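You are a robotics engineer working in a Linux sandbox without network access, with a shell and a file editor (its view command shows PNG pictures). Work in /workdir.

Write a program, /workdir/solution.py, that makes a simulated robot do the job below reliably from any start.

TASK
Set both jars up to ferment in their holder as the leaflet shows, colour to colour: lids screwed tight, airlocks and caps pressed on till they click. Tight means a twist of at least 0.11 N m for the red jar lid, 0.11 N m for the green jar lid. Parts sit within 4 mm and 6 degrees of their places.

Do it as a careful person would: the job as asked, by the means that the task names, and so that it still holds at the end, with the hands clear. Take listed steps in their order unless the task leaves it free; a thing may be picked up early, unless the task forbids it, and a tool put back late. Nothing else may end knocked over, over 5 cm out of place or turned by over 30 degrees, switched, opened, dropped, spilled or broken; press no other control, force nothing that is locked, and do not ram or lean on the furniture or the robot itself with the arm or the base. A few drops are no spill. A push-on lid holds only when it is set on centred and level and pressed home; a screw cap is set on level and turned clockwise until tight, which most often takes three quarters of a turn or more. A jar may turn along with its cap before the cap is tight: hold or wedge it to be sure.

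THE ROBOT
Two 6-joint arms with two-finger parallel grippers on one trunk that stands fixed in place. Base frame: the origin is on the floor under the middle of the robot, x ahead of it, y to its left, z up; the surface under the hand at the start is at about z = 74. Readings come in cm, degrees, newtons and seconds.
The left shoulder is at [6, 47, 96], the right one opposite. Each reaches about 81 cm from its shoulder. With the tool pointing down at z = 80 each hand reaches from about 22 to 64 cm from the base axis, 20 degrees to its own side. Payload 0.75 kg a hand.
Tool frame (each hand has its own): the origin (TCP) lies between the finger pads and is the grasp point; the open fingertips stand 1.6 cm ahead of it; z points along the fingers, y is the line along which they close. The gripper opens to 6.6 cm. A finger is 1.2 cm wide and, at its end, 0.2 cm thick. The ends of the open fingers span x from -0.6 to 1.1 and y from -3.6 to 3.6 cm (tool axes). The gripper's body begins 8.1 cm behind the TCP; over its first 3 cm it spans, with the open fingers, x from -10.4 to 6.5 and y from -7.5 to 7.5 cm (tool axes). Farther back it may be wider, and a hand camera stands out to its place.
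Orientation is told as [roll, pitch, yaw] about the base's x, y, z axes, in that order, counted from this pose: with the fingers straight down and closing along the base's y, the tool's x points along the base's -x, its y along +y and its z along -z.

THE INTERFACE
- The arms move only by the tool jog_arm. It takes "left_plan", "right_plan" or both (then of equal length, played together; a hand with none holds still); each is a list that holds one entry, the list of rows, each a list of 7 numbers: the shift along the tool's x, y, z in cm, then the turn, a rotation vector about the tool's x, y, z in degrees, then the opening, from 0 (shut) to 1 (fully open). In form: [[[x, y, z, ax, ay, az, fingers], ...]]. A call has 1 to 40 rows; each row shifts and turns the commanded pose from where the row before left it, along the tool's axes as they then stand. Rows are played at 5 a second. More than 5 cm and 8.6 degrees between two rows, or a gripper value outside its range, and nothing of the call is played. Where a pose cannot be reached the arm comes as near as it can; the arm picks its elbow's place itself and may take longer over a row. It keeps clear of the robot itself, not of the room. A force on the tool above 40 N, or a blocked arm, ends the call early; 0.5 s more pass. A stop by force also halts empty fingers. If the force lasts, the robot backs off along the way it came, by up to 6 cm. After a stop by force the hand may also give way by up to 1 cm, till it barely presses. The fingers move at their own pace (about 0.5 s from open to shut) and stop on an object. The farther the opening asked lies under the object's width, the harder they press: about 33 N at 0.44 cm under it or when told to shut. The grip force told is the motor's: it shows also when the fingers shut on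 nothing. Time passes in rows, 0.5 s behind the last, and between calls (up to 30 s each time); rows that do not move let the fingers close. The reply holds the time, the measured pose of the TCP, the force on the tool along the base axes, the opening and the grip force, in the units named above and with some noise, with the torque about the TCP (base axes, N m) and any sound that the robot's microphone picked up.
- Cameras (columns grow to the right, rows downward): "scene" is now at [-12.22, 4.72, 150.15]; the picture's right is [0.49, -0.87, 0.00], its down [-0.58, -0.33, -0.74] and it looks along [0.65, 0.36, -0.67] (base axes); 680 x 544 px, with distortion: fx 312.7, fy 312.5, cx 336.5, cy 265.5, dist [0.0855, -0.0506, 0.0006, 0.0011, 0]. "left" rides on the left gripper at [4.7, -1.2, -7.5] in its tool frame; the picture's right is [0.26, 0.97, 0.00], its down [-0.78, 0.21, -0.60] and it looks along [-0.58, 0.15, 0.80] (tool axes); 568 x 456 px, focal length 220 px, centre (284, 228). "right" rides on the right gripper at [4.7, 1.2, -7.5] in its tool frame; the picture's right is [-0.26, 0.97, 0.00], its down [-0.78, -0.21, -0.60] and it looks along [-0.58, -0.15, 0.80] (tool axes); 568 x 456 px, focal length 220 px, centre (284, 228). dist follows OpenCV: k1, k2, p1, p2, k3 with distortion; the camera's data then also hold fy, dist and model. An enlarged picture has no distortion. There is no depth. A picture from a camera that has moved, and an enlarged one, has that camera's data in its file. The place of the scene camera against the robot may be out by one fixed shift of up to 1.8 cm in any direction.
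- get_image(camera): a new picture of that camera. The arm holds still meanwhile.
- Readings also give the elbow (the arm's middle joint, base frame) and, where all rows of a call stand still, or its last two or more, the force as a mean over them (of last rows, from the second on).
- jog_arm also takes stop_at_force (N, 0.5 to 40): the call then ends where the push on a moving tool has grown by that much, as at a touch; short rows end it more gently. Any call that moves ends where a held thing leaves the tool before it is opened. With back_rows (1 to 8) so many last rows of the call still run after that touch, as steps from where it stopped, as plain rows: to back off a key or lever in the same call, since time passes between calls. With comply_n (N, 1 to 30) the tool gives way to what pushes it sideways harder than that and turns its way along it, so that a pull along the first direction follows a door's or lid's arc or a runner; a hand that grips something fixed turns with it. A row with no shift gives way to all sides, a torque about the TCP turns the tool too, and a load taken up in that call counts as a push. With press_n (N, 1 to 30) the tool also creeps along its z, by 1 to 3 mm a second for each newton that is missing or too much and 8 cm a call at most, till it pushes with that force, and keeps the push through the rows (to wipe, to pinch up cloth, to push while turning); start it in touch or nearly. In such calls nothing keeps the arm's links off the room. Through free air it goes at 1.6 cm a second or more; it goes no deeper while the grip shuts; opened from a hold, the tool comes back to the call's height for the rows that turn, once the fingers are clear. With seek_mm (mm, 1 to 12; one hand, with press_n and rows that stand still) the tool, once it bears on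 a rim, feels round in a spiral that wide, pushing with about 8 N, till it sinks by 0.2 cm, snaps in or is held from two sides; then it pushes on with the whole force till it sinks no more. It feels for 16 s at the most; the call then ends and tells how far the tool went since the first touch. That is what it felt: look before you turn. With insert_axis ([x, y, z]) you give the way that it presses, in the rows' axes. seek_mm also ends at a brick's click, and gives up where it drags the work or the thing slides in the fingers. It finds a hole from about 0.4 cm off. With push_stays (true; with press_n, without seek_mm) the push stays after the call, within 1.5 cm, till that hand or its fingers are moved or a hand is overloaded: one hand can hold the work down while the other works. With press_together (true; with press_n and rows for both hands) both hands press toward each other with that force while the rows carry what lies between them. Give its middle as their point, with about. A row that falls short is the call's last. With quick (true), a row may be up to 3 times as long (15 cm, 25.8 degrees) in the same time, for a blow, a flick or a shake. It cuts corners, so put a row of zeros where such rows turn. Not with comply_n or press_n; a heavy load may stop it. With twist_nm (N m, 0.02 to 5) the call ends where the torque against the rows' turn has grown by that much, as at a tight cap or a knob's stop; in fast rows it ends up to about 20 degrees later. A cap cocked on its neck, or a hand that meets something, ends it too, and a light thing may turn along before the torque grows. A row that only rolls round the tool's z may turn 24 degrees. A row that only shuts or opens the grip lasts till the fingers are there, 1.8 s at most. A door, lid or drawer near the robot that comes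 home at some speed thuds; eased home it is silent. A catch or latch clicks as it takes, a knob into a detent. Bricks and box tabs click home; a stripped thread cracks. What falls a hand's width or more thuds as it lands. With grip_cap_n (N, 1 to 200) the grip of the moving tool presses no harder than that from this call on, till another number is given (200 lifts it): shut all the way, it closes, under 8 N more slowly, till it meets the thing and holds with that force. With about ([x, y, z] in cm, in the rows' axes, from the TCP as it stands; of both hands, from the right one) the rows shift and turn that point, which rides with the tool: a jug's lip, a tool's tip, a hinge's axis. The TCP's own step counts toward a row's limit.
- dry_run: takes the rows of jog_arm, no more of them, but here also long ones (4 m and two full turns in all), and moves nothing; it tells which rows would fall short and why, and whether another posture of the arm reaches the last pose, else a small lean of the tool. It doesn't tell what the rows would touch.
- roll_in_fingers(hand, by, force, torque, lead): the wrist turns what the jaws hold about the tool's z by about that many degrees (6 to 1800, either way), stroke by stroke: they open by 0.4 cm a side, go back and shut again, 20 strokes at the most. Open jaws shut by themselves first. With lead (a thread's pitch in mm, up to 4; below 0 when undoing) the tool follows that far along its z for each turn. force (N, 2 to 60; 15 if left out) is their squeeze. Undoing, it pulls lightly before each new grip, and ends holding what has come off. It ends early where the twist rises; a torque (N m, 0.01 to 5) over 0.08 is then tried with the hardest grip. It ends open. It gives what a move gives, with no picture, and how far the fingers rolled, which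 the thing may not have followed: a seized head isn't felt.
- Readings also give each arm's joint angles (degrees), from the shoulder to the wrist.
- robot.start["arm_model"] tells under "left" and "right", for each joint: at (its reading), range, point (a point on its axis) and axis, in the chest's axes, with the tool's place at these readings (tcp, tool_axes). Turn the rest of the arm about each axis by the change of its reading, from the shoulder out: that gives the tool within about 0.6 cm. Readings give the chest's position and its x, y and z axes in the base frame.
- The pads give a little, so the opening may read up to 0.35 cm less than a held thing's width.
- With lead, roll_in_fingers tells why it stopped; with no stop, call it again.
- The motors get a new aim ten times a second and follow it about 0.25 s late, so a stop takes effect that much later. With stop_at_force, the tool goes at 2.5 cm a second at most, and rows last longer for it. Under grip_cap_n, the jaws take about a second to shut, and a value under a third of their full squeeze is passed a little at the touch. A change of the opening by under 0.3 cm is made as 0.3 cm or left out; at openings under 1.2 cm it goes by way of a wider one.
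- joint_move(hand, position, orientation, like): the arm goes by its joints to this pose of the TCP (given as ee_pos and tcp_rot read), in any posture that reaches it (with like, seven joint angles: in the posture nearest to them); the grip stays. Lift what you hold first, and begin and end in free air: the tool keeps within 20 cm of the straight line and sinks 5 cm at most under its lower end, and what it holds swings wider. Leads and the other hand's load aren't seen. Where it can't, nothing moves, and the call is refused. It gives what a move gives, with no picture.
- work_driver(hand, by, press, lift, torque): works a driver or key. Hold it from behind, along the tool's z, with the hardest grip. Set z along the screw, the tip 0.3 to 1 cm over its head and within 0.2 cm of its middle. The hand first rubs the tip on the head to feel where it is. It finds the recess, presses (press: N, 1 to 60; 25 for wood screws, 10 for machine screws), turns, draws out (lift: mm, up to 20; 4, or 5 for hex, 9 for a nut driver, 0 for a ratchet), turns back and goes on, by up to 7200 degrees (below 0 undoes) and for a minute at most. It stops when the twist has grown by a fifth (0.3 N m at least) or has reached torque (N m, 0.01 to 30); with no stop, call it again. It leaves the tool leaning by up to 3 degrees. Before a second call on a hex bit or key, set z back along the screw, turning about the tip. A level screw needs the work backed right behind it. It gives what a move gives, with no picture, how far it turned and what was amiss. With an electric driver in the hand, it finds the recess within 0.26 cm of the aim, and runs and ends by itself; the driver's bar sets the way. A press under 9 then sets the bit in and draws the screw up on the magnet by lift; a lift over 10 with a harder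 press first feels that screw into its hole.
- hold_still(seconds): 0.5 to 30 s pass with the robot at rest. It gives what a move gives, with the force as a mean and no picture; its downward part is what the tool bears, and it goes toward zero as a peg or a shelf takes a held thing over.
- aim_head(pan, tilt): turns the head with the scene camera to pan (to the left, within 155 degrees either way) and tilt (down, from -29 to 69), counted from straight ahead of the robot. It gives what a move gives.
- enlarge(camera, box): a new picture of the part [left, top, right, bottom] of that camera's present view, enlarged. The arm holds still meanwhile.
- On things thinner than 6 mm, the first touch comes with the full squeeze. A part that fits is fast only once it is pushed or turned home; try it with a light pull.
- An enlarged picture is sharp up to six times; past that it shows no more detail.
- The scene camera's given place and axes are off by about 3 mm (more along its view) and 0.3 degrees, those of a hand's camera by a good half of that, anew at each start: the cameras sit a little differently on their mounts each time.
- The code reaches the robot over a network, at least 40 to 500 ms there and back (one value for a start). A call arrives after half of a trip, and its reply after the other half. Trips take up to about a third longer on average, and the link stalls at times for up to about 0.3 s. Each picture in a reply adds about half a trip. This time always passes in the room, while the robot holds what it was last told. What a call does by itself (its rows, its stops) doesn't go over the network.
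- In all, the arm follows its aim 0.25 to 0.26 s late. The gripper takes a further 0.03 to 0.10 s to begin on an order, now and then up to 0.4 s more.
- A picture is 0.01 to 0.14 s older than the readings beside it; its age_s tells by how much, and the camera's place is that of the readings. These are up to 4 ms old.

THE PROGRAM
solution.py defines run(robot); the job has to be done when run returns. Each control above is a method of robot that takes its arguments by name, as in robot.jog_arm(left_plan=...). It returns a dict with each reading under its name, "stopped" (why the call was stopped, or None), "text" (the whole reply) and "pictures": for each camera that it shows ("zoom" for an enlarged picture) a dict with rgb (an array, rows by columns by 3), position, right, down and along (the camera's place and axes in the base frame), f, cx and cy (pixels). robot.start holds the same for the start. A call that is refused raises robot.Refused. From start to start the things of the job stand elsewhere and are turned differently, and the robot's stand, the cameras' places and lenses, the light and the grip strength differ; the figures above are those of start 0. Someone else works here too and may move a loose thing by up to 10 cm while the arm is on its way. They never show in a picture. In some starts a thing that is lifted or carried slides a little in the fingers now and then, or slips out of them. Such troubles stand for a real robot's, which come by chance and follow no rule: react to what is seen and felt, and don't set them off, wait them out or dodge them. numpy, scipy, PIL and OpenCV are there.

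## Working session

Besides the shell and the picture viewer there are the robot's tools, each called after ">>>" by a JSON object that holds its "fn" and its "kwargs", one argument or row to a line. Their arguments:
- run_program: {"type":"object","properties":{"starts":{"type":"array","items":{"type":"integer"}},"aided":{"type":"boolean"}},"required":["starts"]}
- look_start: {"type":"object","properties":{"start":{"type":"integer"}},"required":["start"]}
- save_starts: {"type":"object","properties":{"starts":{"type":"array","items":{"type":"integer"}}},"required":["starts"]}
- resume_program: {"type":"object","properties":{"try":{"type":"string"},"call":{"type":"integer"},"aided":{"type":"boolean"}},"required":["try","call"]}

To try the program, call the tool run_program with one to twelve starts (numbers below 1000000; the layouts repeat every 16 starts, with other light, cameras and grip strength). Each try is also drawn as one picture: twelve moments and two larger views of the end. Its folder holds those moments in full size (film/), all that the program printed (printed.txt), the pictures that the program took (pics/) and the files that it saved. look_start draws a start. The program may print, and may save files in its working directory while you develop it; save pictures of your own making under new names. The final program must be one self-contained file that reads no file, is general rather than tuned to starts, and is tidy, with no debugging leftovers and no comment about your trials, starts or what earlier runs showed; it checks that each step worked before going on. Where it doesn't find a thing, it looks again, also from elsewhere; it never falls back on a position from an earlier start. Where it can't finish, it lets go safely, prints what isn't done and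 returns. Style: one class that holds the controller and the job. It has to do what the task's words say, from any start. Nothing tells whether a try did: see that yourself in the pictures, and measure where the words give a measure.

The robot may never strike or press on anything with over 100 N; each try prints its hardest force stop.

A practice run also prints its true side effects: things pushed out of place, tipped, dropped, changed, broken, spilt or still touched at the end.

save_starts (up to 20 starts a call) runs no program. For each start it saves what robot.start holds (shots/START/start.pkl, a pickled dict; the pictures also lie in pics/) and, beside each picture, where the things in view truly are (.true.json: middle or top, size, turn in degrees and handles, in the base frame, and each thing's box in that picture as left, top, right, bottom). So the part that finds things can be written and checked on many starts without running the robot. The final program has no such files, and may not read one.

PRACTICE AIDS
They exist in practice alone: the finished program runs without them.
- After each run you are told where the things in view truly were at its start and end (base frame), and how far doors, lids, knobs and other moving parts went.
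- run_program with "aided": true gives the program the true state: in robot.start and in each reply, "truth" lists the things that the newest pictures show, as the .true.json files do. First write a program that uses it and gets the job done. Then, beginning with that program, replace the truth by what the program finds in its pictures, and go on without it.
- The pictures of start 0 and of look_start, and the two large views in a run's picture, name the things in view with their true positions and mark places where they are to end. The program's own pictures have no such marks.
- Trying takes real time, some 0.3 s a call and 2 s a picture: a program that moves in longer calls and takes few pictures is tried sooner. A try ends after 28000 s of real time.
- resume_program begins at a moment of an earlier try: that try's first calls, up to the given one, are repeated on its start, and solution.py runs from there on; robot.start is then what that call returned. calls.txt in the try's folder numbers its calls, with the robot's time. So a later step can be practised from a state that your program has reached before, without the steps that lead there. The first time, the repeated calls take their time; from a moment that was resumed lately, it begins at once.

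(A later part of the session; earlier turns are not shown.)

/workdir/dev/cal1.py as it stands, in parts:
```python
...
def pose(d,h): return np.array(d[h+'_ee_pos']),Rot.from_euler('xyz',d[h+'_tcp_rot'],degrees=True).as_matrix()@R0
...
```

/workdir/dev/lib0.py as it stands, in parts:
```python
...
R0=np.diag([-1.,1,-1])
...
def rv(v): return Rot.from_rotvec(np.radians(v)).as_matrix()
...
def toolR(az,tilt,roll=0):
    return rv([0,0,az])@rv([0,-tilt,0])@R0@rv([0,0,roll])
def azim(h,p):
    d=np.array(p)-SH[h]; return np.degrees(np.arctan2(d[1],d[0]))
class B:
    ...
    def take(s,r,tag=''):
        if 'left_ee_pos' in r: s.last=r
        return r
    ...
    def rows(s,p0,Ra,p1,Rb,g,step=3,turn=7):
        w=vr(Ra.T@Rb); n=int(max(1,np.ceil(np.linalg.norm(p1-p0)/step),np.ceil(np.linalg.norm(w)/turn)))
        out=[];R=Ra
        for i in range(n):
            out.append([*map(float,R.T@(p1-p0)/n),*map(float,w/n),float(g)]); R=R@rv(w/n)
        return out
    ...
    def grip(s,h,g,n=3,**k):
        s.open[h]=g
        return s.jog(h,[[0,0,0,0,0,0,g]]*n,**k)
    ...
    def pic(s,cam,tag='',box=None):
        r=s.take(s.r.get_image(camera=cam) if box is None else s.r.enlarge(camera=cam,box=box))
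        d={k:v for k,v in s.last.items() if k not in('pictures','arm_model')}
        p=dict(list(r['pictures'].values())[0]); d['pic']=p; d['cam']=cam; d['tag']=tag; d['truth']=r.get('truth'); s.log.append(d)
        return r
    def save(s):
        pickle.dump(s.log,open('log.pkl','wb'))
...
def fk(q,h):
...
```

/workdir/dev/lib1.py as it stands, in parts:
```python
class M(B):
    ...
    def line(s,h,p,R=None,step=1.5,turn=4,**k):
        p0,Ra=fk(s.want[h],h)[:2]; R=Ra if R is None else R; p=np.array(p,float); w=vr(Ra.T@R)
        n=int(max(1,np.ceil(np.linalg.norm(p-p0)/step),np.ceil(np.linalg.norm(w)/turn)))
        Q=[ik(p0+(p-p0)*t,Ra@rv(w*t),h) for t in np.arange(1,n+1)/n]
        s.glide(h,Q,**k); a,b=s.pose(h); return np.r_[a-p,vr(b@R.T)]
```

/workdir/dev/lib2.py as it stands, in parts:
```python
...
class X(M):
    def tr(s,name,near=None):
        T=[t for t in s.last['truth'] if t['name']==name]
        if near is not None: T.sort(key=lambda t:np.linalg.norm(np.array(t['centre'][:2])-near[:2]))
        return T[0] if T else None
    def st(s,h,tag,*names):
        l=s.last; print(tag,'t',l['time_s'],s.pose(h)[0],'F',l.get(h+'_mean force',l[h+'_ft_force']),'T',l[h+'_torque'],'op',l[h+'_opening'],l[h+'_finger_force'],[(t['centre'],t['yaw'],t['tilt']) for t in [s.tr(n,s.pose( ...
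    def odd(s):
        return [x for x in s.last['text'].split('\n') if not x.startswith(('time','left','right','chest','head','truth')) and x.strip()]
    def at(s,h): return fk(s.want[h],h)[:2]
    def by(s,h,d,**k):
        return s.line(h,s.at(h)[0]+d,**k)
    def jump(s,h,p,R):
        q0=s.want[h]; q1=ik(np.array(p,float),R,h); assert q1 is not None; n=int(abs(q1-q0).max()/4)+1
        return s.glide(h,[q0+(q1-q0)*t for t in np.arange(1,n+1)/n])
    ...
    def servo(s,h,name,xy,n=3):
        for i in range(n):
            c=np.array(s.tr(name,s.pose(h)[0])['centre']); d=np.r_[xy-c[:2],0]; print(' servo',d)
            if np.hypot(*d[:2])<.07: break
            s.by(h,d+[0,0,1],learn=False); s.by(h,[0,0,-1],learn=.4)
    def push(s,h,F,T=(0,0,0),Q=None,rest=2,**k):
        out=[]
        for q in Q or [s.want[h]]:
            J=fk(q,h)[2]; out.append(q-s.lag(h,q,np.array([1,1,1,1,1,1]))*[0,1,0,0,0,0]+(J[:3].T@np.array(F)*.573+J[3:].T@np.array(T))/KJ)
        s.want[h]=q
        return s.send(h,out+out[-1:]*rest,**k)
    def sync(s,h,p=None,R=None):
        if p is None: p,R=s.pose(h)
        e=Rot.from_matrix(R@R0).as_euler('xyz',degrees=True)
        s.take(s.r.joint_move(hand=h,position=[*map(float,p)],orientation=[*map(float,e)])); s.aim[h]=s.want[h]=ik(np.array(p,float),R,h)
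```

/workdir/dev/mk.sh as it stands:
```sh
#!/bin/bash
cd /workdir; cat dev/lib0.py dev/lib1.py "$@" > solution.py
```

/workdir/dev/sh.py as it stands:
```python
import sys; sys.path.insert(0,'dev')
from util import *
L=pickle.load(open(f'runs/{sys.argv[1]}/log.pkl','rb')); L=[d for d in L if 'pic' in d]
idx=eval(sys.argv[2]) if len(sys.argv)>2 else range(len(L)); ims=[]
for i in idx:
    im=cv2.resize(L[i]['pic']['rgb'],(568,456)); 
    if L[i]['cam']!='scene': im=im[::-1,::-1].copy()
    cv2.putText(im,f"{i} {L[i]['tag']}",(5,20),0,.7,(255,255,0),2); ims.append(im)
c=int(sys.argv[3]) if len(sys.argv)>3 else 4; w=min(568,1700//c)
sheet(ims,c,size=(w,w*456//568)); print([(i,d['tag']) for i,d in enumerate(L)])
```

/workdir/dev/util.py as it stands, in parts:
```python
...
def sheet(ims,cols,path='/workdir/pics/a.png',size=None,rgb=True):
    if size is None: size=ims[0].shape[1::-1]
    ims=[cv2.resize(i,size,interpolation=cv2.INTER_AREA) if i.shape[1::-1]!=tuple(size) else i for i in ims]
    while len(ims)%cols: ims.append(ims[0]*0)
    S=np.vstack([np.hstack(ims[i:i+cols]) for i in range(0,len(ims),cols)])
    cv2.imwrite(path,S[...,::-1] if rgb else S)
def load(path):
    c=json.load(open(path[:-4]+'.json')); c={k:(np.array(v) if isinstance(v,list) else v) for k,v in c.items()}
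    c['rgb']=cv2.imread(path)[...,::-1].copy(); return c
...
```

```bash
cd /workdir; head -19 runs/012_start0/printed.txt | cut -c1-190
```

```text
start 4 [50.04 26.74 86.86] F [1.36, 1.51, 6.14] Tz -0.19 lid z 86.5 lid -27.0 jar -3.0 rel -24.0 dq [-0.85 -0.19  0.51] []
a 35 [50.16 26.67 86.86] F [7.32, -3.56, 9.54] Tz 0.16 lid z 86.5 lid -36.0 jar -11.0 rel -25.0 dq [-0.88 -0.3   1.25] []
a 25 [50.11 26.65 86.86] F [5.91, -3.32, 10.01] Tz 0.2 lid z 86.5 lid -46.0 jar -17.0 rel -29.0 dq [-0.68 -0.4   1.54] []
a 15 [50.06 26.66 86.85] F [5.11, -3.64, 9.77] Tz 0.16 lid z 86.5 lid -57.0 jar -25.0 rel -32.0 dq [-0.16 -0.27  0.59] []
a 5 [50.07 26.69 86.85] F [3.75, -2.91, 11.04] Tz 0.12 lid z 86.5 lid -67.0 jar -35.0 rel -32.0 dq [-0.2  -0.11  0.91] []
a -5 [50.06 26.66 86.85] F [1.99, -2.2, 9.66] Tz 0.11 lid z 86.5 lid -77.0 jar -45.0 rel -32.0 dq [ 0.08 -0.43  0.5 ] []
a -15 [49.85 26.79 86.87] F [0.35, -0.86, 4.78] Tz 0.13 lid z 86.5 lid -87.0 jar -55.0 rel -32.0 dq [ 0.15 -0.5   0.58] []
rel [49.87 26.78 86.88] F [-2.16, 0.43, 3.63] Tz 0.02 lid z 86.5 lid -87.0 jar -55.0 rel -32.0 dq [-0.17  0.06  0.25] []
open [50.19 26.78 90.21] F [-0.22, -0.09, -2.94] Tz 0.03 lid z 86.5 lid -87.0 jar -55.0 rel -32.0 dq [-0.02 -0.19 -0.07] []
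start 10 [50.05 26.84 87.  ] F [4.9, 1.57, 15.69] Tz -0.14 lid z 86.5 lid -86.0 jar -54.0 rel -32.0 dq [-1.62 -0.31 -0.37] []
a 35 [50.07 26.86 87.02] F [7.73, -1.74, 16.95] Tz 0.36 lid z 86.5 lid -94.0 jar -62.0 rel -32.0 dq [-1.12 -0.31  1.26] []
a 25 [50.05 26.78 86.98] F [9.21, -3.39, 15.27] Tz 0.32 lid z 86.5 lid -104.0 jar -72.0 rel -32.0 dq [-0.73 -0.11  1.33] []
a 15 [50.06 26.78 86.98] F [7.23, -4.23, 16.53] Tz 0.33 lid z 86.5 lid -115.0 jar -83.0 rel -32.0 dq [-0.81 -0.82  1.58] []
a 5 [50.09 26.68 87.02] F [8.34, -4.78, 14.85] Tz 0.37 lid z 86.5 lid -125.0 jar -93.0 rel -32.0 dq [-0.49 -0.74  1.86] []
a -5 [50.04 26.72 87.01] F [5.82, -3.61, 14.58] Tz 0.27 lid z 86.5 lid -136.0 jar -103.0 rel -33.0 dq [ 0.32 -0.98  0.91] []
a -15 [49.86 26.74 87.03] F [1.63, -3.07, 12.47] Tz 0.23 lid z 86.5 lid -146.0 jar -113.0 rel -33.0 dq [-0.07 -1.18  1.63] []
rel [49.91 26.75 87.04] F [-2.65, 0.78, 5.56] Tz 0.03 lid z 86.5 lid -146.0 jar -114.0 rel -32.0 dq [-0.34 -0.02  0.56] []
open [50.29 26.87 90.18] F [-0.02, -0.22, -2.54] Tz -0.01 lid z 86.5 lid -146.0 jar -114.0 rel -32.0 dq [-0.06 -0.28 -0.06] []
start 20 [49.82 26.91 86.9 ] F [11.82, 1.06, 27.64] Tz -0.21 lid z 86.5 lid -144.0 jar -112.0 rel -32.0 dq [-2.72 -0.71 -0.67] []
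```

```bash
cd /workdir
cat > dev/e6.py <<'E'
_ik=ik; BR=[1]
def ik(p,R,h):
    q=_ik(p,R,h)
    if q is not None and BR[0]<0 and h=='left': q[3:]=[q[3]%360-180,-q[4],q[5]%360-180]
    return q
def run(robot):
    b=X(robot); h='left'; b.sync(h); b.pic('scene'); N=('green airlock','green jar lid')
    hole=np.array(b.tr(N[1])['centre'][:2]); a=b.tr(N[0]); print(a); d=rv([0,0,a['yaw']])[:,0]
    p=np.r_[a['centre'][:2],76.1]-d*1.0; b.by(h,[0,0,5]); R=toolR(a['yaw']-180,-20); print(ik(p,R,h))
    b.open[h]=.8; b.jump(h,[*p[:2],100],R); b.line(h,p+[0,0,7]); b.pic(h,'hover'); b.line(h,p+[0,0,2]); b.line(h,p+[0,0,.8],learn=.5); b.line(h,p,learn=.5); b.pic(h,'around')
    b.grip(h,0,n=1,grip_cap_n=20); b.st(h,'shut',*N); b.by(h,[0,0,22]); b.pic(h,'held'); b.st(h,'up',*N)
    R=toolR(azim(h,[*hole,0])+10,70); P=np.r_[hole,98]; BR[0]=-1; q=ik(P,R,h); print(q); e=Rot.from_matrix(R@R0).as_euler('xyz',degrees=True)
    b.take(robot.joint_move(hand=h,position=[*map(float,P)],orientation=[*map(float,e)],like=[float(x) for x in(-q[0],q[1],0,q[2],q[3],q[4],q[5])])); b.aim[h]=b.want[h]=q; print(b.last[h+'_joint angles'],b.q(h))
    b.line(h,np.r_[hole,95]); b.pic(h,'over'); b.st(h,'over',*N); b.line(h,np.r_[hole,93.3]); b.servo(h,N[0],hole,4); b.pic(h,'over')
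    for i in range(12):
        e=b.by(h,[0,0,-.25],learn=False,rest=2); b.st(h,'down %s'%e[:3],*N)
        if e[2]>.4: break
    b.pic(h,'touch'); b.want[h]=b.q(h)
    for F in (3,6,9,12,15,18,21,24):
        b.push(h,[0,0,-F]); b.st(h,'F %d'%F,*N); b.want[h]=ik(np.r_[b.at(h)[0][:2],b.pose(h)[0][2]],R,h)
        if b.odd(): break
    b.pic(h,'pressed'); b.push(h,[0,0,0]); b.grip(h,.8,n=1); b.st(h,'open',*N); b.by(h,-R[:,2]*5); b.pic(h,'after'); b.st(h,'back',*N)
    b.save()
E
dev/mk.sh dev/lib2.py dev/e6.py
```

```text
(no output)
```

>>> {"fn": "resume_program", "kwargs": {
  "try": "011_start0",
  "call": 170,
  "aided": true
}}

```text
start 0: the program crashed; ended at 345 s after 14 calls; force stops 0; side effects: ferment lock1 is still touched; picture: runs/013_start0/film.png
truly, at the start (base frame, cm): jar holder middle [44.5, 27.3, 75.5], turned -4.0 degrees; beet jar middle [51.8, 39.1, 79.7], turned -13.0 degrees; glass weight middle [32.9, 43.2, 75.4], turned 143.0 degrees; airlock float middle [38.7, 13.2, 75.6], turned 77.0 degrees; bean jar middle [56.4, 54.3, 79.7], turned 40.0 degrees; glass weight middle [40.5, 46.8, 75.4], turned 112.0 degrees; airlock float middle [49.3, 4.3, 75.6], turned -167.0 degrees; red jar lid middle [51.3, 11.2, 75.4], turned -27.0 degrees; red airlock middle [42.4, -5.7, 75.6], turned -78.0 degrees; red airlock cap middle [28.0, 31.7, 74.6], turned 139.0 degrees; green jar lid middle [46.5, 55.3, 75.4], turned 165.0 degrees; green airlock middle [26.2, 18.7, 75.6], turned 67.0 degrees; green airlock cap middle [30.4, 5.5, 74.6], turned 119.0 degrees; drying block middle [40.1, 2.3, 75.0], turned -71.0 degrees; square slider middle [41.0, 66.5, 75.5], turned -96.0 degrees; hub nut middle [31.5, 68.0, 74.8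], turned 0.0 degrees
truly, at the end (base frame, cm): jar holder middle [44.5, 27.3, 75.5], turned -4.0 degrees; beet jar middle [51.8, 39.1, 79.7], turned -13.0 degrees; glass weight middle [32.9, 43.2, 75.4], turned 143.0 degrees; airlock float middle [38.7, 13.2, 75.6], turned 77.0 degrees; bean jar middle [49.9, 27.0, 80.5], turned -4.0 degrees; glass weight middle [50.0, 27.0, 84.4], turned 45.0 degrees; airlock float middle [49.3, 4.3, 75.6], turned -167.0 degrees; red jar lid middle [51.3, 11.2, 75.4], turned -27.0 degrees; red airlock middle [42.4, -5.7, 75.6], turned -78.0 degrees; red airlock cap middle [28.0, 31.7, 74.6], turned 139.0 degrees; green jar lid middle [49.9, 27.0, 86.5], turned -28.0 degrees; green airlock middle [26.4, 18.4, 98.1], turned -68.0 degrees; green airlock cap middle [30.4, 5.5, 74.6], turned 119.0 degrees; drying block middle [40.1, 2.3, 75.0], turned -71.0 degrees
{'name': 'green airlock', 'centre': [26.2, 18.7, 75.6], 'size': [3.3, 3.3, 6.8], 'yaw': 67.0, 'tilt': 90, 'foot_top_z': [74.0, 77.3]}
[-64.24  31.57 110.07 -18.7   53.35 -35.56]
shut t 339.8 [25.83 17.85 77.35] F [0.22, -1.21, 3.0] T [0.07, 0.02, 0.0] op 3.07 17.5 [([26.2, 18.7, 75.6], 153.0, 90), ([49.9, 27.0, 86.5], -28.0, 0)] []
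up t 343.8 [26.03 17.75 99.75] F [-0.2, -0.6, -2.1] T [-0.11, -0.04, -0.04] op 3.07 17.7 [([26.4, 18.5, 98.0], -67.0, 90), ([49.9, 27.0, 86.5], -28.0, 0)] []
[-30.76   4.14 129.36  35.22 -27.15 -26.44]
Traceback (most recent call last):
  File "solution.py", line 182, in run
    b.take(robot.joint_move(hand=h,position=[*map(float,P)],orientation=[*map(float,e)],like=[float(x) for x in(-q[0],q[1],0,q[2],q[3],q[4],q[5])])); b.aim[h]=b.want[h]=q; print(b.last[h+'_joint angles'],b.q(h))
           ~~~~~~~~~~~~~~~~^^^^^^^^^^^^^^^^^^^^^^^^^^^^^^^^^^^^^^^^^^^^^^^^^^^^^^^^^^^^^^^^^^^^^^^^^^^^^^^^^^^^^^^^^^^^^^^^^^^^^^^^^^^^^^^^^^^^^^^^
Refused: it found no way there; nothing moved
```

```bash
cd /workdir; head -22 runs/013_start0/printed.txt | cut -c1-210; python3 dev/sh.py 013_start0 'range(1,9)'
```

```text
{'name': 'green airlock', 'centre': [26.2, 18.7, 75.6], 'size': [3.3, 3.3, 6.8], 'yaw': 67.0, 'tilt': 90, 'foot_top_z': [74.0, 77.3]}
[-64.24  31.57 110.07 -18.7   53.35 -35.56]
shut t 339.8 [25.83 17.85 77.35] F [0.22, -1.21, 3.0] T [0.07, 0.02, 0.0] op 3.07 17.5 [([26.2, 18.7, 75.6], 153.0, 90), ([49.9, 27.0, 86.5], -28.0, 0)] []
up t 343.8 [26.03 17.75 99.75] F [-0.2, -0.6, -2.1] T [-0.11, -0.04, -0.04] op 3.07 17.7 [([26.4, 18.5, 98.0], -67.0, 90), ([49.9, 27.0, 86.5], -28.0, 0)] []
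[-30.76   4.14 129.36  35.22 -27.15 -26.44]
Traceback (most recent call last):
  File "solution.py", line 182, in run
    b.take(robot.joint_move(hand=h,position=[*map(float,P)],orientation=[*map(float,e)],like=[float(x) for x in(-q[0],q[1],0,q[2],q[3],q[4],q[5])])); b.aim[h]=b.want[h]=q; print(b.last[h+'_joint angles'],b.q(h)
           ~~~~~~~~~~~~~~~~^^^^^^^^^^^^^^^^^^^^^^^^^^^^^^^^^^^^^^^^^^^^^^^^^^^^^^^^^^^^^^^^^^^^^^^^^^^^^^^^^^^^^^^^^^^^^^^^^^^^^^^^^^^^^^^^^^^^^^^^
Refused: it found no way there; nothing movedTraceback (most recent call last):
  File "/workdir/dev/sh.py", line 3, in <module>
    L=pickle.load(open(f'runs/{sys.argv[1]}/log.pkl','rb')); L=[d for d in L if 'pic' in d]
                  ~~~~^^^^^^^^^^^^^^^^^^^^^^^^^^^^^^^^^^^^
FileNotFoundError: [Errno 2] No such file or directory: 'runs/013_start0/log.pkl'
```

View /workdir/pics/a.png

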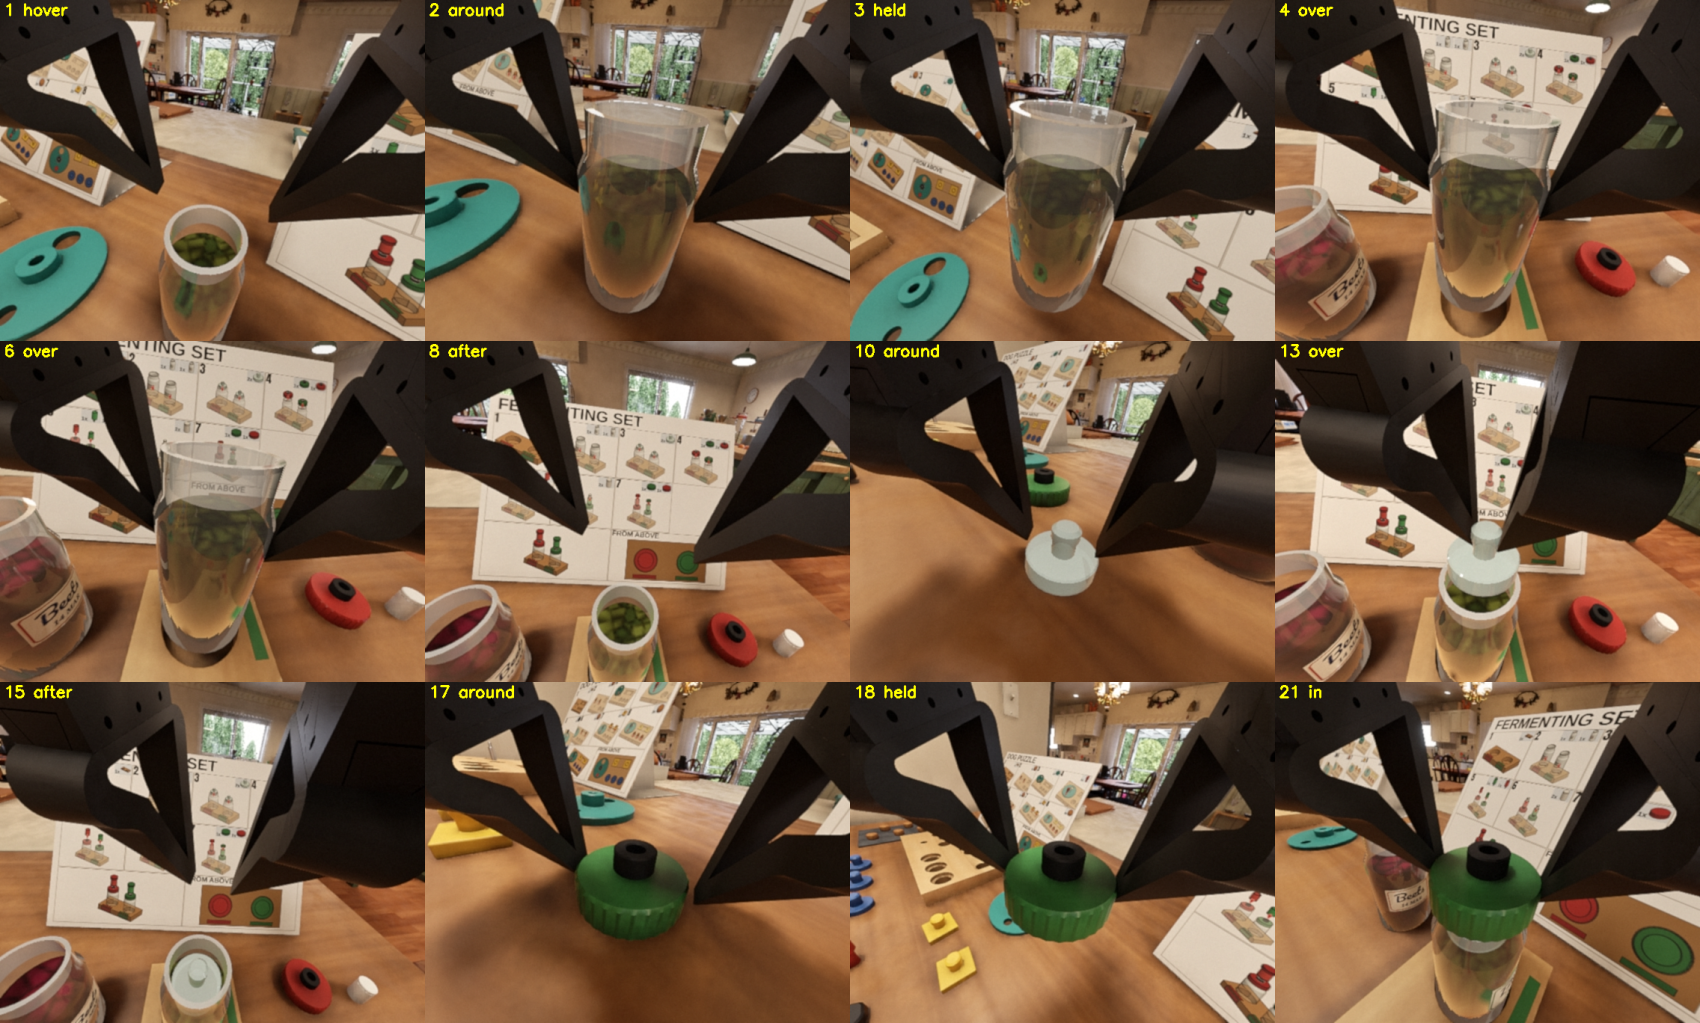

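```bash
cd /workdir; ls runs/013_start0/film runs/013_start0/pics | head -40; python3 - <<'E'
import sys; sys.path.insert(0,'dev')
from util import *
fs=sorted(glob.glob('runs/013_start0/film/*.png')); ims=[cv2.imread(f) for f in fs[-5:-2]]+[cv2.imread(f)[::-1,::-1] for f in sorted(glob.glob('runs/013_start0/pics/*left*.png'))[-3:]]
sheet(ims,3,rgb=False,size=(568,456))
E
```

```text
runs/013_start0/film:
00_317s.png
01_317s.png
02_320s.png
03_320s.png
04_320s.png
05_320s.png
06_338s.png
07_338s.png
08_338s.png
09_338s.png
10_345s.png
11_345s.png

runs/013_start0/pics:
211_scene.json
211_scene.png
215_left.json
215_left.png
219_left.json
219_left.png
223_left.json
223_left.png
```

View /workdir/pics/a.png

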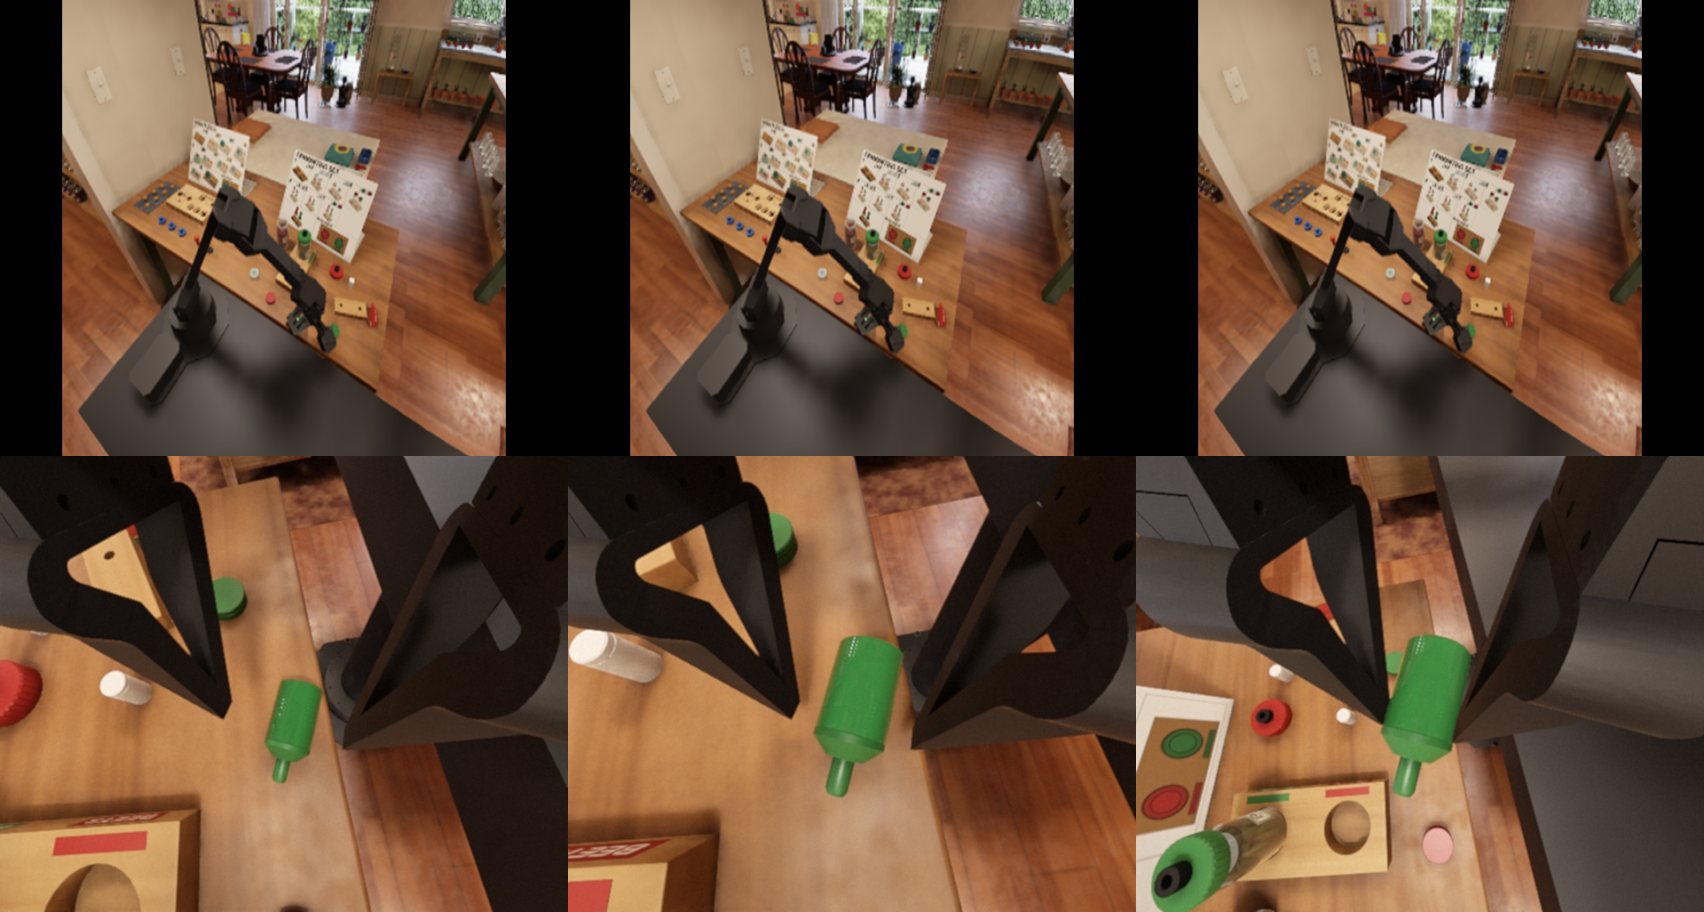

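```bash
cd /workdir; python3 - <<'E'
import sys; sys.path.insert(0,'dev')
from util import *
s=pickle.load(open('shots/0/start.pkl','rb')); 
for j in s['arm_model']['left']['joints'] if 'joints' in s['arm_model']['left'] else s['arm_model']['left']: print(j)
def ray(c,u):
    K=np.array([[c['f'],0,c['cx']],[0,c.get('fy',c['f']),c['cy']],[0,0,1]]); x=cv2.undistortPoints(np.array([[u]],float)+.5,K,np.array(c.get('dist',[0]*5),float))[0,0]
    return c['along']+x[0]*c['right']+x[1]*c['down']
def hit(c,u,z): r=ray(c,u); return c['position']+r*(z-c['position'][2])/r[2]
c=load('runs/013_start0/pics/211_scene.png'); cv2.imwrite('pics/a.png',cv2.resize(c['rgb'][...,::-1],None,fx=2,fy=2))
c=load('start0/pics/000_scene.png')
for z in(80,83,86): print(z,[hit(c,u,z) for u in((400,440),(540,543),(25,490),(140,378))])
c=load('runs/013_start0/pics/223_left.png'); print(c['position'])
for z in(80,83,86): print(z,[hit(c,(567-u[0],455-u[1]),z) for u in((1590-1136,905-456),(1508-1136,740-456))])
E
```

```text
at
range
point
axis
slides
tcp
tool_axes
80 [array([15.72,  5.41, 80.  ]), array([ 12.2 , -20.33,  80.  ]), array([-26.39,  62.76,  80.  ]), array([-1.05, 63.65, 80.  ])]
83 [array([14.53,  5.38, 83.  ]), array([ 11.15, -19.26,  83.  ]), array([-25.78,  60.28,  83.  ]), array([-1.53, 61.13, 83.  ])]
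86 [array([13.33,  5.35, 86.  ]), array([ 10.11, -18.19,  86.  ]), array([-25.17,  57.8 ,  86.  ]), array([-2.01, 58.61, 86.  ])]
[ 25.55  19.9  108.38]
80 [array([13.51, 36.52, 80.  ]), array([16.99, 20.  , 80.  ])]
83 [array([14.79, 34.77, 83.  ]), array([17.9 , 19.99, 83.  ])]
86 [array([16.06, 33.01, 86.  ]), array([18.8 , 19.98, 86.  ])]
```

View /workdir/pics/a.png

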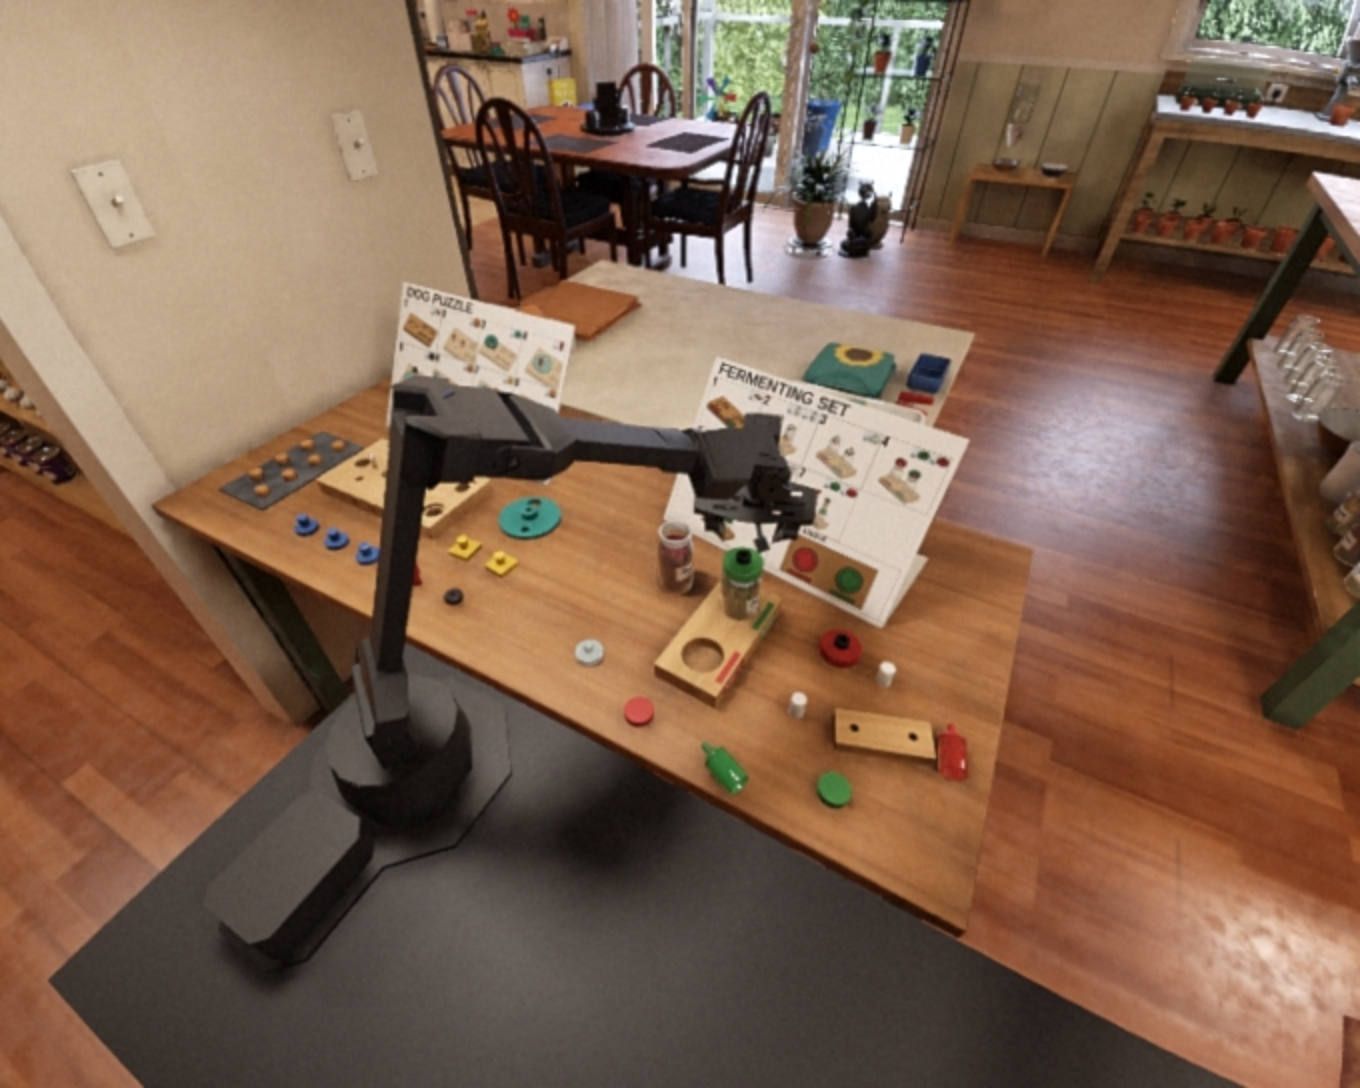

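```bash
cd /workdir; cat > dev/e7.py <<'E'
def run(robot):
    b=X(robot); h='left'; m=robot.start['arm_model'][h]; print(m['range'])
    b.jump('right',[25,-50,106],toolR(-8,0))
    def dry(p,R,P0=None):
        p0,Ra=fk(b.aim[h],h)[:2]; rows=[]
        for p1,Rb in P0 or []:
            rows+=b.rows(p0,Ra,np.array(p1,float),Rb,1,100,300); p0,Ra=np.array(p1,float),Rb
        rows+=b.rows(p0,Ra,np.array(p,float),R,1,1,300)
        return robot.dry_run(left_plan=[rows])
    for az,t,x in((-113,-20,25.8),(-113,0,25.8),(-180,0,30),(-180,0,27),(-180,0,24),(-90,0,26),(-90,0,24),(-90,0,22),(0,0,23),(0,20,26),(0,20,23),(-60,20,23)):
        R=toolR(az,t); r=dry([x,17.8,76],R,[([40,30,104],toolR(az/2,0)),([x,17.8,100],R),([x,17.8,90],R)]); print(az,t,x,r['text'][:420].replace('\n',' | '))
    print(r.keys())
E
dev/mk.sh dev/lib2.py dev/e7.py
```

```text
(no output)
```

>>> {"fn": "run_program", "kwargs": {
  "starts": [0]
}}

```text
start 0: the program ran to its end; ended at 11 s after 13 calls; force stops 0; side effects: none; picture: runs/014_start0/film.png
truly, at the start (base frame, cm): jar holder middle [44.5, 27.3, 75.5], turned -4.0 degrees; beet jar middle [51.8, 39.1, 79.7], turned -13.0 degrees; glass weight middle [32.9, 43.2, 75.4], turned 143.0 degrees; airlock float middle [38.7, 13.2, 75.6], turned 77.0 degrees; bean jar middle [56.4, 54.3, 79.7], turned 40.0 degrees; glass weight middle [40.5, 46.8, 75.4], turned 112.0 degrees; airlock float middle [49.3, 4.3, 75.6], turned -167.0 degrees; red jar lid middle [51.3, 11.2, 75.4], turned -27.0 degrees; red airlock middle [42.4, -5.7, 75.6], turned -78.0 degrees; red airlock cap middle [28.0, 31.7, 74.6], turned 139.0 degrees; green jar lid middle [46.5, 55.3, 75.4], turned 165.0 degrees; green airlock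 middle [26.2, 18.7, 75.6], turned 67.0 degrees; green airlock cap middle [30.4, 5.5, 74.6], turned 119.0 degrees; drying block middle [40.1, 2.3, 75.0], turned -71.0 degrees; square slider middle [41.0, 66.5, 75.5], turned -96.0 degrees; hub nut middle [31.5, 68.0, 74.8], turned 0.0 degrees
truly, at the end (base frame, cm): jar holder middle [44.5, 27.3, 75.5], turned -4.0 degrees; beet jar middle [51.8, 39.1, 79.7], turned -13.0 degrees; glass weight middle [32.9, 43.2, 75.4], turned 143.0 degrees; airlock float middle [38.7, 13.2, 75.6], turned 77.0 degrees; bean jar middle [56.4, 54.3, 79.7], turned 40.0 degrees; glass weight middle [40.5, 46.8, 75.4], turned 112.0 degrees; airlock float middle [49.3, 4.3, 75.6], turned -167.0 degrees; red jar lid middle [51.3, 11.2, 75.4], turned -27.0 degrees; red airlock middle [42.4, -5.7, 75.6], turned -78.0 degrees; red airlock cap middle [28.0, 31.7, 74.6], turned 139.0 degrees; green jar lid middle [46.5, 55.3, 75.4], turned 165.0 degrees; green airlock middle [26.2, 18.7, 75.6], turned 67.0 degrees; green airlock cap middle [30.4, 5.5, 74.6], turned 119.0 degrees; square slider middle [41.0, 66.5, 75.5], turned -96.0 degrees; hub nut middle [31.5, 68.0, 74.8], turned 0.0 degrees; square slider middle [41.0, 74.5, 75.5], turned -86.0 degrees
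[[-175.0, 175.0], [-104.0, 70.0], [0.0, 0.0], [2.0, 178.0], [-175.0, 175.0], [-105.0, 126.0], [-175.0, 175.0]]
-113 -20 25.8 left hand would fall short: row 17 (row 17: the arm would meet the robot's body; short by 1.1 cm and 0.0 degrees; no clear posture reaches the last pose from here; it does with the tool turned by [5.0, 13.0, 5.0] degrees about the base axes)
-113 0 25.8 every row is in reach
-180 0 30 every row is in reach
-180 0 27 every row is in reach
-180 0 24 every row is in reach
-90 0 26 every row is in reach
-90 0 24 every row is in reach
-90 0 22 left hand would fall short: row 11, 12, 13, 14, 15, 16, 17 (row 11: the arm would meet the robot's body; short by 0.4 cm and 0.0 degrees; no clear posture reaches the last pose from here; it does with the tool turned by [0.0, 30.0, 0.0] degrees about the base axes)
0 0 23 left hand would fall short: row 17 (row 17: the arm would meet the robot's body; short by 0.4 cm and 0.0 degrees; no clear posture reaches the last pose from here; it does with the tool turned by [-11.0, 11.0, 0.0] degrees about the base axes)
0 20 26 left hand would fall short: row 16, 17 (row 16: the arm would meet the robot's body; short by 1.0 cm and 0.0 degrees; no clear posture reaches the last pose from here; it does with the tool turned by [-10.0, 11.0, -4.0] degrees about the base axes)
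0 20 23 left hand would fall short: row 15, 16, 17 (row 15: the arm would meet the robot's body; short by 0.9 cm and 0.0 degrees; no clear posture reaches the last pose from here; it does with the tool turned by [-20.0, 21.0, -8.0] degrees about the base axes)
-60 20 23 left hand would fall short: row 12, 13, 14, 15, 16, 17 (row 12: the arm would meet the robot's body; short by 0.9 cm and 0.0 degrees; no clear posture reaches the last pose from here; it does with the tool turned by [-14.0, 24.0, -11.0] degrees about the base axes)
dict_keys(['stopped', 'text', 'left hand would fall short', 'pictures'])
```

```bash
cd /workdir; head -c 2500 runs/014_start0/printed.txt
```

```text
[[-175.0, 175.0], [-104.0, 70.0], [0.0, 0.0], [2.0, 178.0], [-175.0, 175.0], [-105.0, 126.0], [-175.0, 175.0]]
-113 -20 25.8 left hand would fall short: row 17 (row 17: the arm would meet the robot's body; short by 1.1 cm and 0.0 degrees; no clear posture reaches the last pose from here; it does with the tool turned by [5.0, 13.0, 5.0] degrees about the base axes)
-113 0 25.8 every row is in reach
-180 0 30 every row is in reach
-180 0 27 every row is in reach
-180 0 24 every row is in reach
-90 0 26 every row is in reach
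-90 0 24 every row is in reach
-90 0 22 left hand would fall short: row 11, 12, 13, 14, 15, 16, 17 (row 11: the arm would meet the robot's body; short by 0.4 cm and 0.0 degrees; no clear posture reaches the last pose from here; it does with the tool turned by [0.0, 30.0, 0.0] degrees about the base axes)
0 0 23 left hand would fall short: row 17 (row 17: the arm would meet the robot's body; short by 0.4 cm and 0.0 degrees; no clear posture reaches the last pose from here; it does with the tool turned by [-11.0, 11.0, 0.0] degrees about the base axes)
0 20 26 left hand would fall short: row 16, 17 (row 16: the arm would meet the robot's body; short by 1.0 cm and 0.0 degrees; no clear posture reaches the last pose from here; it does with the tool turned by [-10.0, 11.0, -4.0] degrees about the base axes)
0 20 23 left hand would fall short: row 15, 16, 17 (row 15: the arm would meet the robot's body; short by 0.9 cm and 0.0 degrees; no clear posture reaches the last pose from here; it does with the tool turned by [-20.0, 21.0, -8.0] degrees about the base axes)
-60 20 23 left hand would fall short: row 12, 13, 14, 15, 16, 17 (row 12: the arm would meet the robot's body; short by 0.9 cm and 0.0 degrees; no clear posture reaches the last pose from here; it does with the tool turned by [-14.0, 24.0, -11.0] degrees about the base axes)
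dict_keys(['stopped', 'text', 'left hand would fall short', 'pictures'])
```

```bash
cd /workdir
python3 - <<'E'
s=open('/workdir/dev/e6.py').read()
s=s[s.index('def run'):].replace("-180,-20)","-180,-10)")
a=s.index("    R=toolR(azim(h,[*hole,0])+10,70)"); b=s.index("    b.line(h,np.r_[hole,95])")
s=s[:a]+"    R=toolR(azim(h,[*hole,0])-40,80); b.by(h,[5,0,8]); b.jump(h,np.r_[hole,104],R); print(b.q(h))\n"+s[b:]
open('/workdir/dev/e6.py','w').write(s)
E
dev/mk.sh dev/lib2.py dev/e6.py
```

```text
(no output)
```

>>> {"fn": "resume_program", "kwargs": {
  "try": "011_start0",
  "call": 170,
  "aided": true
}}

```text
start 0: the program ran to its end; ended at 396 s after 46 calls; force stops 0; side effects: none; picture: runs/015_start0/film.png
truly, at the start (base frame, cm): jar holder middle [44.5, 27.3, 75.5], turned -4.0 degrees; beet jar middle [51.8, 39.1, 79.7], turned -13.0 degrees; glass weight middle [32.9, 43.2, 75.4], turned 143.0 degrees; airlock float middle [38.7, 13.2, 75.6], turned 77.0 degrees; bean jar middle [56.4, 54.3, 79.7], turned 40.0 degrees; glass weight middle [40.5, 46.8, 75.4], turned 112.0 degrees; airlock float middle [49.3, 4.3, 75.6], turned -167.0 degrees; red jar lid middle [51.3, 11.2, 75.4], turned -27.0 degrees; red airlock middle [42.4, -5.7, 75.6], turned -78.0 degrees; red airlock cap middle [28.0, 31.7, 74.6], turned 139.0 degrees; green jar lid middle [46.5, 55.3, 75.4], turned 165.0 degrees; green airlock middle [26.2, 18.7, 75.6], turned 67.0 degrees; green airlock cap middle [30.4, 5.5, 74.6], turned 119.0 degrees; drying block middle [40.1, 2.3, 75.0], turned -71.0 degrees; square slider middle [41.0, 66.5, 75.5], turned -96.0 degrees; hub nut middle [31.5, 68.0, 74.8], turned 0.0 degrees
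truly, at the end (base frame, cm): jar holder middle [44.5, 27.3, 75.5], turned -4.0 degrees; beet jar middle [51.8, 39.1, 79.7], turned -13.0 degrees; glass weight middle [32.9, 43.2, 75.4], turned 143.0 degrees; airlock float middle [38.7, 13.2, 75.6], turned 77.0 degrees; bean jar middle [49.9, 27.0, 80.5], turned -3.0 degrees; glass weight middle [50.0, 27.0, 84.4], turned 46.0 degrees; airlock float middle [49.3, 4.3, 75.6], turned -167.0 degrees; red jar lid middle [51.3, 11.2, 75.4], turned -27.0 degrees; red airlock middle [42.4, -5.7, 75.6], turned -78.0 degrees; red airlock cap middle [28.0, 31.7, 74.6], turned 139.0 degrees; green jar lid middle [49.9, 27.0, 86.5], turned -27.0 degrees; green airlock middle [49.9, 27.0, 89.8], turned 115.0 degrees; green airlock cap middle [30.4, 5.5, 74.6], turned 119.0 degrees; leaflet middle [71.0, 26.3, 87.3], turned -98.0 degrees; drying block middle [40.1, 2.3, 75.0], turned -71.0 degrees; square slider middle [41.0, 66.5, 75.5], turned -96.0 degrees
F [0.74, 0.32, 1.71] T [0.12, 0.07, -0.02] op 3.07 18.0 [([49.9, 27.0, 92.1], 115.0, 1), ([49.9, 27.0, 86.5], -28.0, 0)] []
down [ 0.   -0.02 -0.16] t 371.8 [49.6  27.28 92.14] F [-0.03, 0.17, 1.76] T [0.15, 0.06, 0.06] op 3.07 18.0 [([49.8, 27.0, 91.7], 115.0, 1), ([49.9, 27.0, 86.5], -28.0, 0)] []
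down [ 0.   -0.01 -0.11] t 373.4 [49.6  27.29 91.94] F [0.34, -0.22, 1.71] T [0.15, 0.01, 0.04] op 3.07 18.0 [([49.8, 27.0, 91.6], 115.0, 1), ([49.9, 27.0, 86.5], -28.0, 0)] []
down [-0.04 -0.01 -0.08] t 374.9 [49.56 27.29 91.72] F [0.2, 0.32, 1.8] T [0.16, 0.08, 0.03] op 3.07 18.0 [([49.8, 27.0, 91.3], 115.0, 1), ([49.9, 27.0, 86.5], -28.0, 0)] []
down [0.01 0.03 0.01] t 376.5 [49.61 27.33 91.56] F [-0.3, 0.47, 2.87] T [0.15, 0.01, 0.05] op 3.07 18.2 [([49.8, 27.0, 91.2], 115.0, 1), ([49.9, 27.0, 86.5], -28.0, 0)] []
down [ 0.02  0.04 -0.11] t 378.1 [49.62 27.34 91.19] F [-0.17, -0.09, 1.94] T [0.15, 0.06, 0.05] op 3.07 18.1 [([49.8, 27.0, 90.8], 116.0, 1), ([49.9, 27.0, 86.5], -28.0, 0)] []
down [-0.01  0.04 -0.06] t 379.6 [49.59 27.34 90.99] F [0.63, -0.13, 2.23] T [0.13, 0.03, 0.07] op 3.07 18.9 [([49.8, 27.0, 90.6], 116.0, 1), ([49.9, 27.0, 86.5], -28.0, 0)] []
down [-0.01  0.04 -0.08] t 381.3 [49.59 27.34 90.72] F [-0.02, -0.15, 1.8] T [0.13, -0.02, 0.06] op 3.07 18.0 [([49.8, 27.0, 90.3], 116.0, 1), ([49.9, 27.0, 86.5], -28.0, 0)] []
down [0.19 0.   0.01] t 383.1 [49.79 27.3  90.56] F [-4.24, 0.64, 1.73] T [0.11, 0.08, 0.02] op 3.07 18.4 [([50.0, 27.0, 90.2], 116.0, 1), ([50.0, 26.9, 86.5], -28.0, 0)] []
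down [0.12 0.01 0.05] t 384.6 [49.72 27.31 90.35] F [0.4, 0.88, 3.37] T [0.22, 0.09, 0.02] op 3.07 18.6 [([49.9, 27.0, 90.0], 116.0, 1), ([49.9, 26.9, 86.5], -28.0, 0)] []
F 3 t 386.9 [49.64 27.35 90.29] F [-0.1, -0.64, 12.48] T [-0.03, 0.02, 0.08] op 3.07 17.6 [([49.8, 27.0, 89.9], 115.0, 1), ([49.9, 27.0, 86.5], -28.0, 0)] []
F 6 t 388.5 [49.53 27.32 90.29] F [3.49, -1.45, 16.37] T [-0.29, -0.12, 0.02] op 3.07 18.3 [([49.8, 27.0, 89.9], 115.0, 1), ([49.8, 27.0, 86.5], -28.0, 0)] []
F 9 t 390.0 [49.42 27.43 89.97] F [4.38, -1.39, 18.4] T [-0.27, -0.21, 0.11] op 3.1 19.2 [([49.6, 27.0, 89.9], 114.0, 1), ([49.7, 27.0, 86.5], -28.0, 1)] ['heard: snap']
open t 393.8 [49.67 27.43 89.79] F [0.04, -0.01, 2.2] T [-0.11, 0.01, 0.0] op 5.28 0.1 [([49.9, 27.0, 89.8], 115.0, 0), ([49.9, 27.0, 86.5], -27.0, 0)] []
back t 395.5 [47.67 31.72 90.83] F [3.6, -0.3, -2.9] T [0.08, 0.05, 0.14] op 5.28 0.0 [([49.9, 27.0, 89.8], 115.0, 0), ([49.9, 27.0, 86.5], -27.0, 0)] []
```

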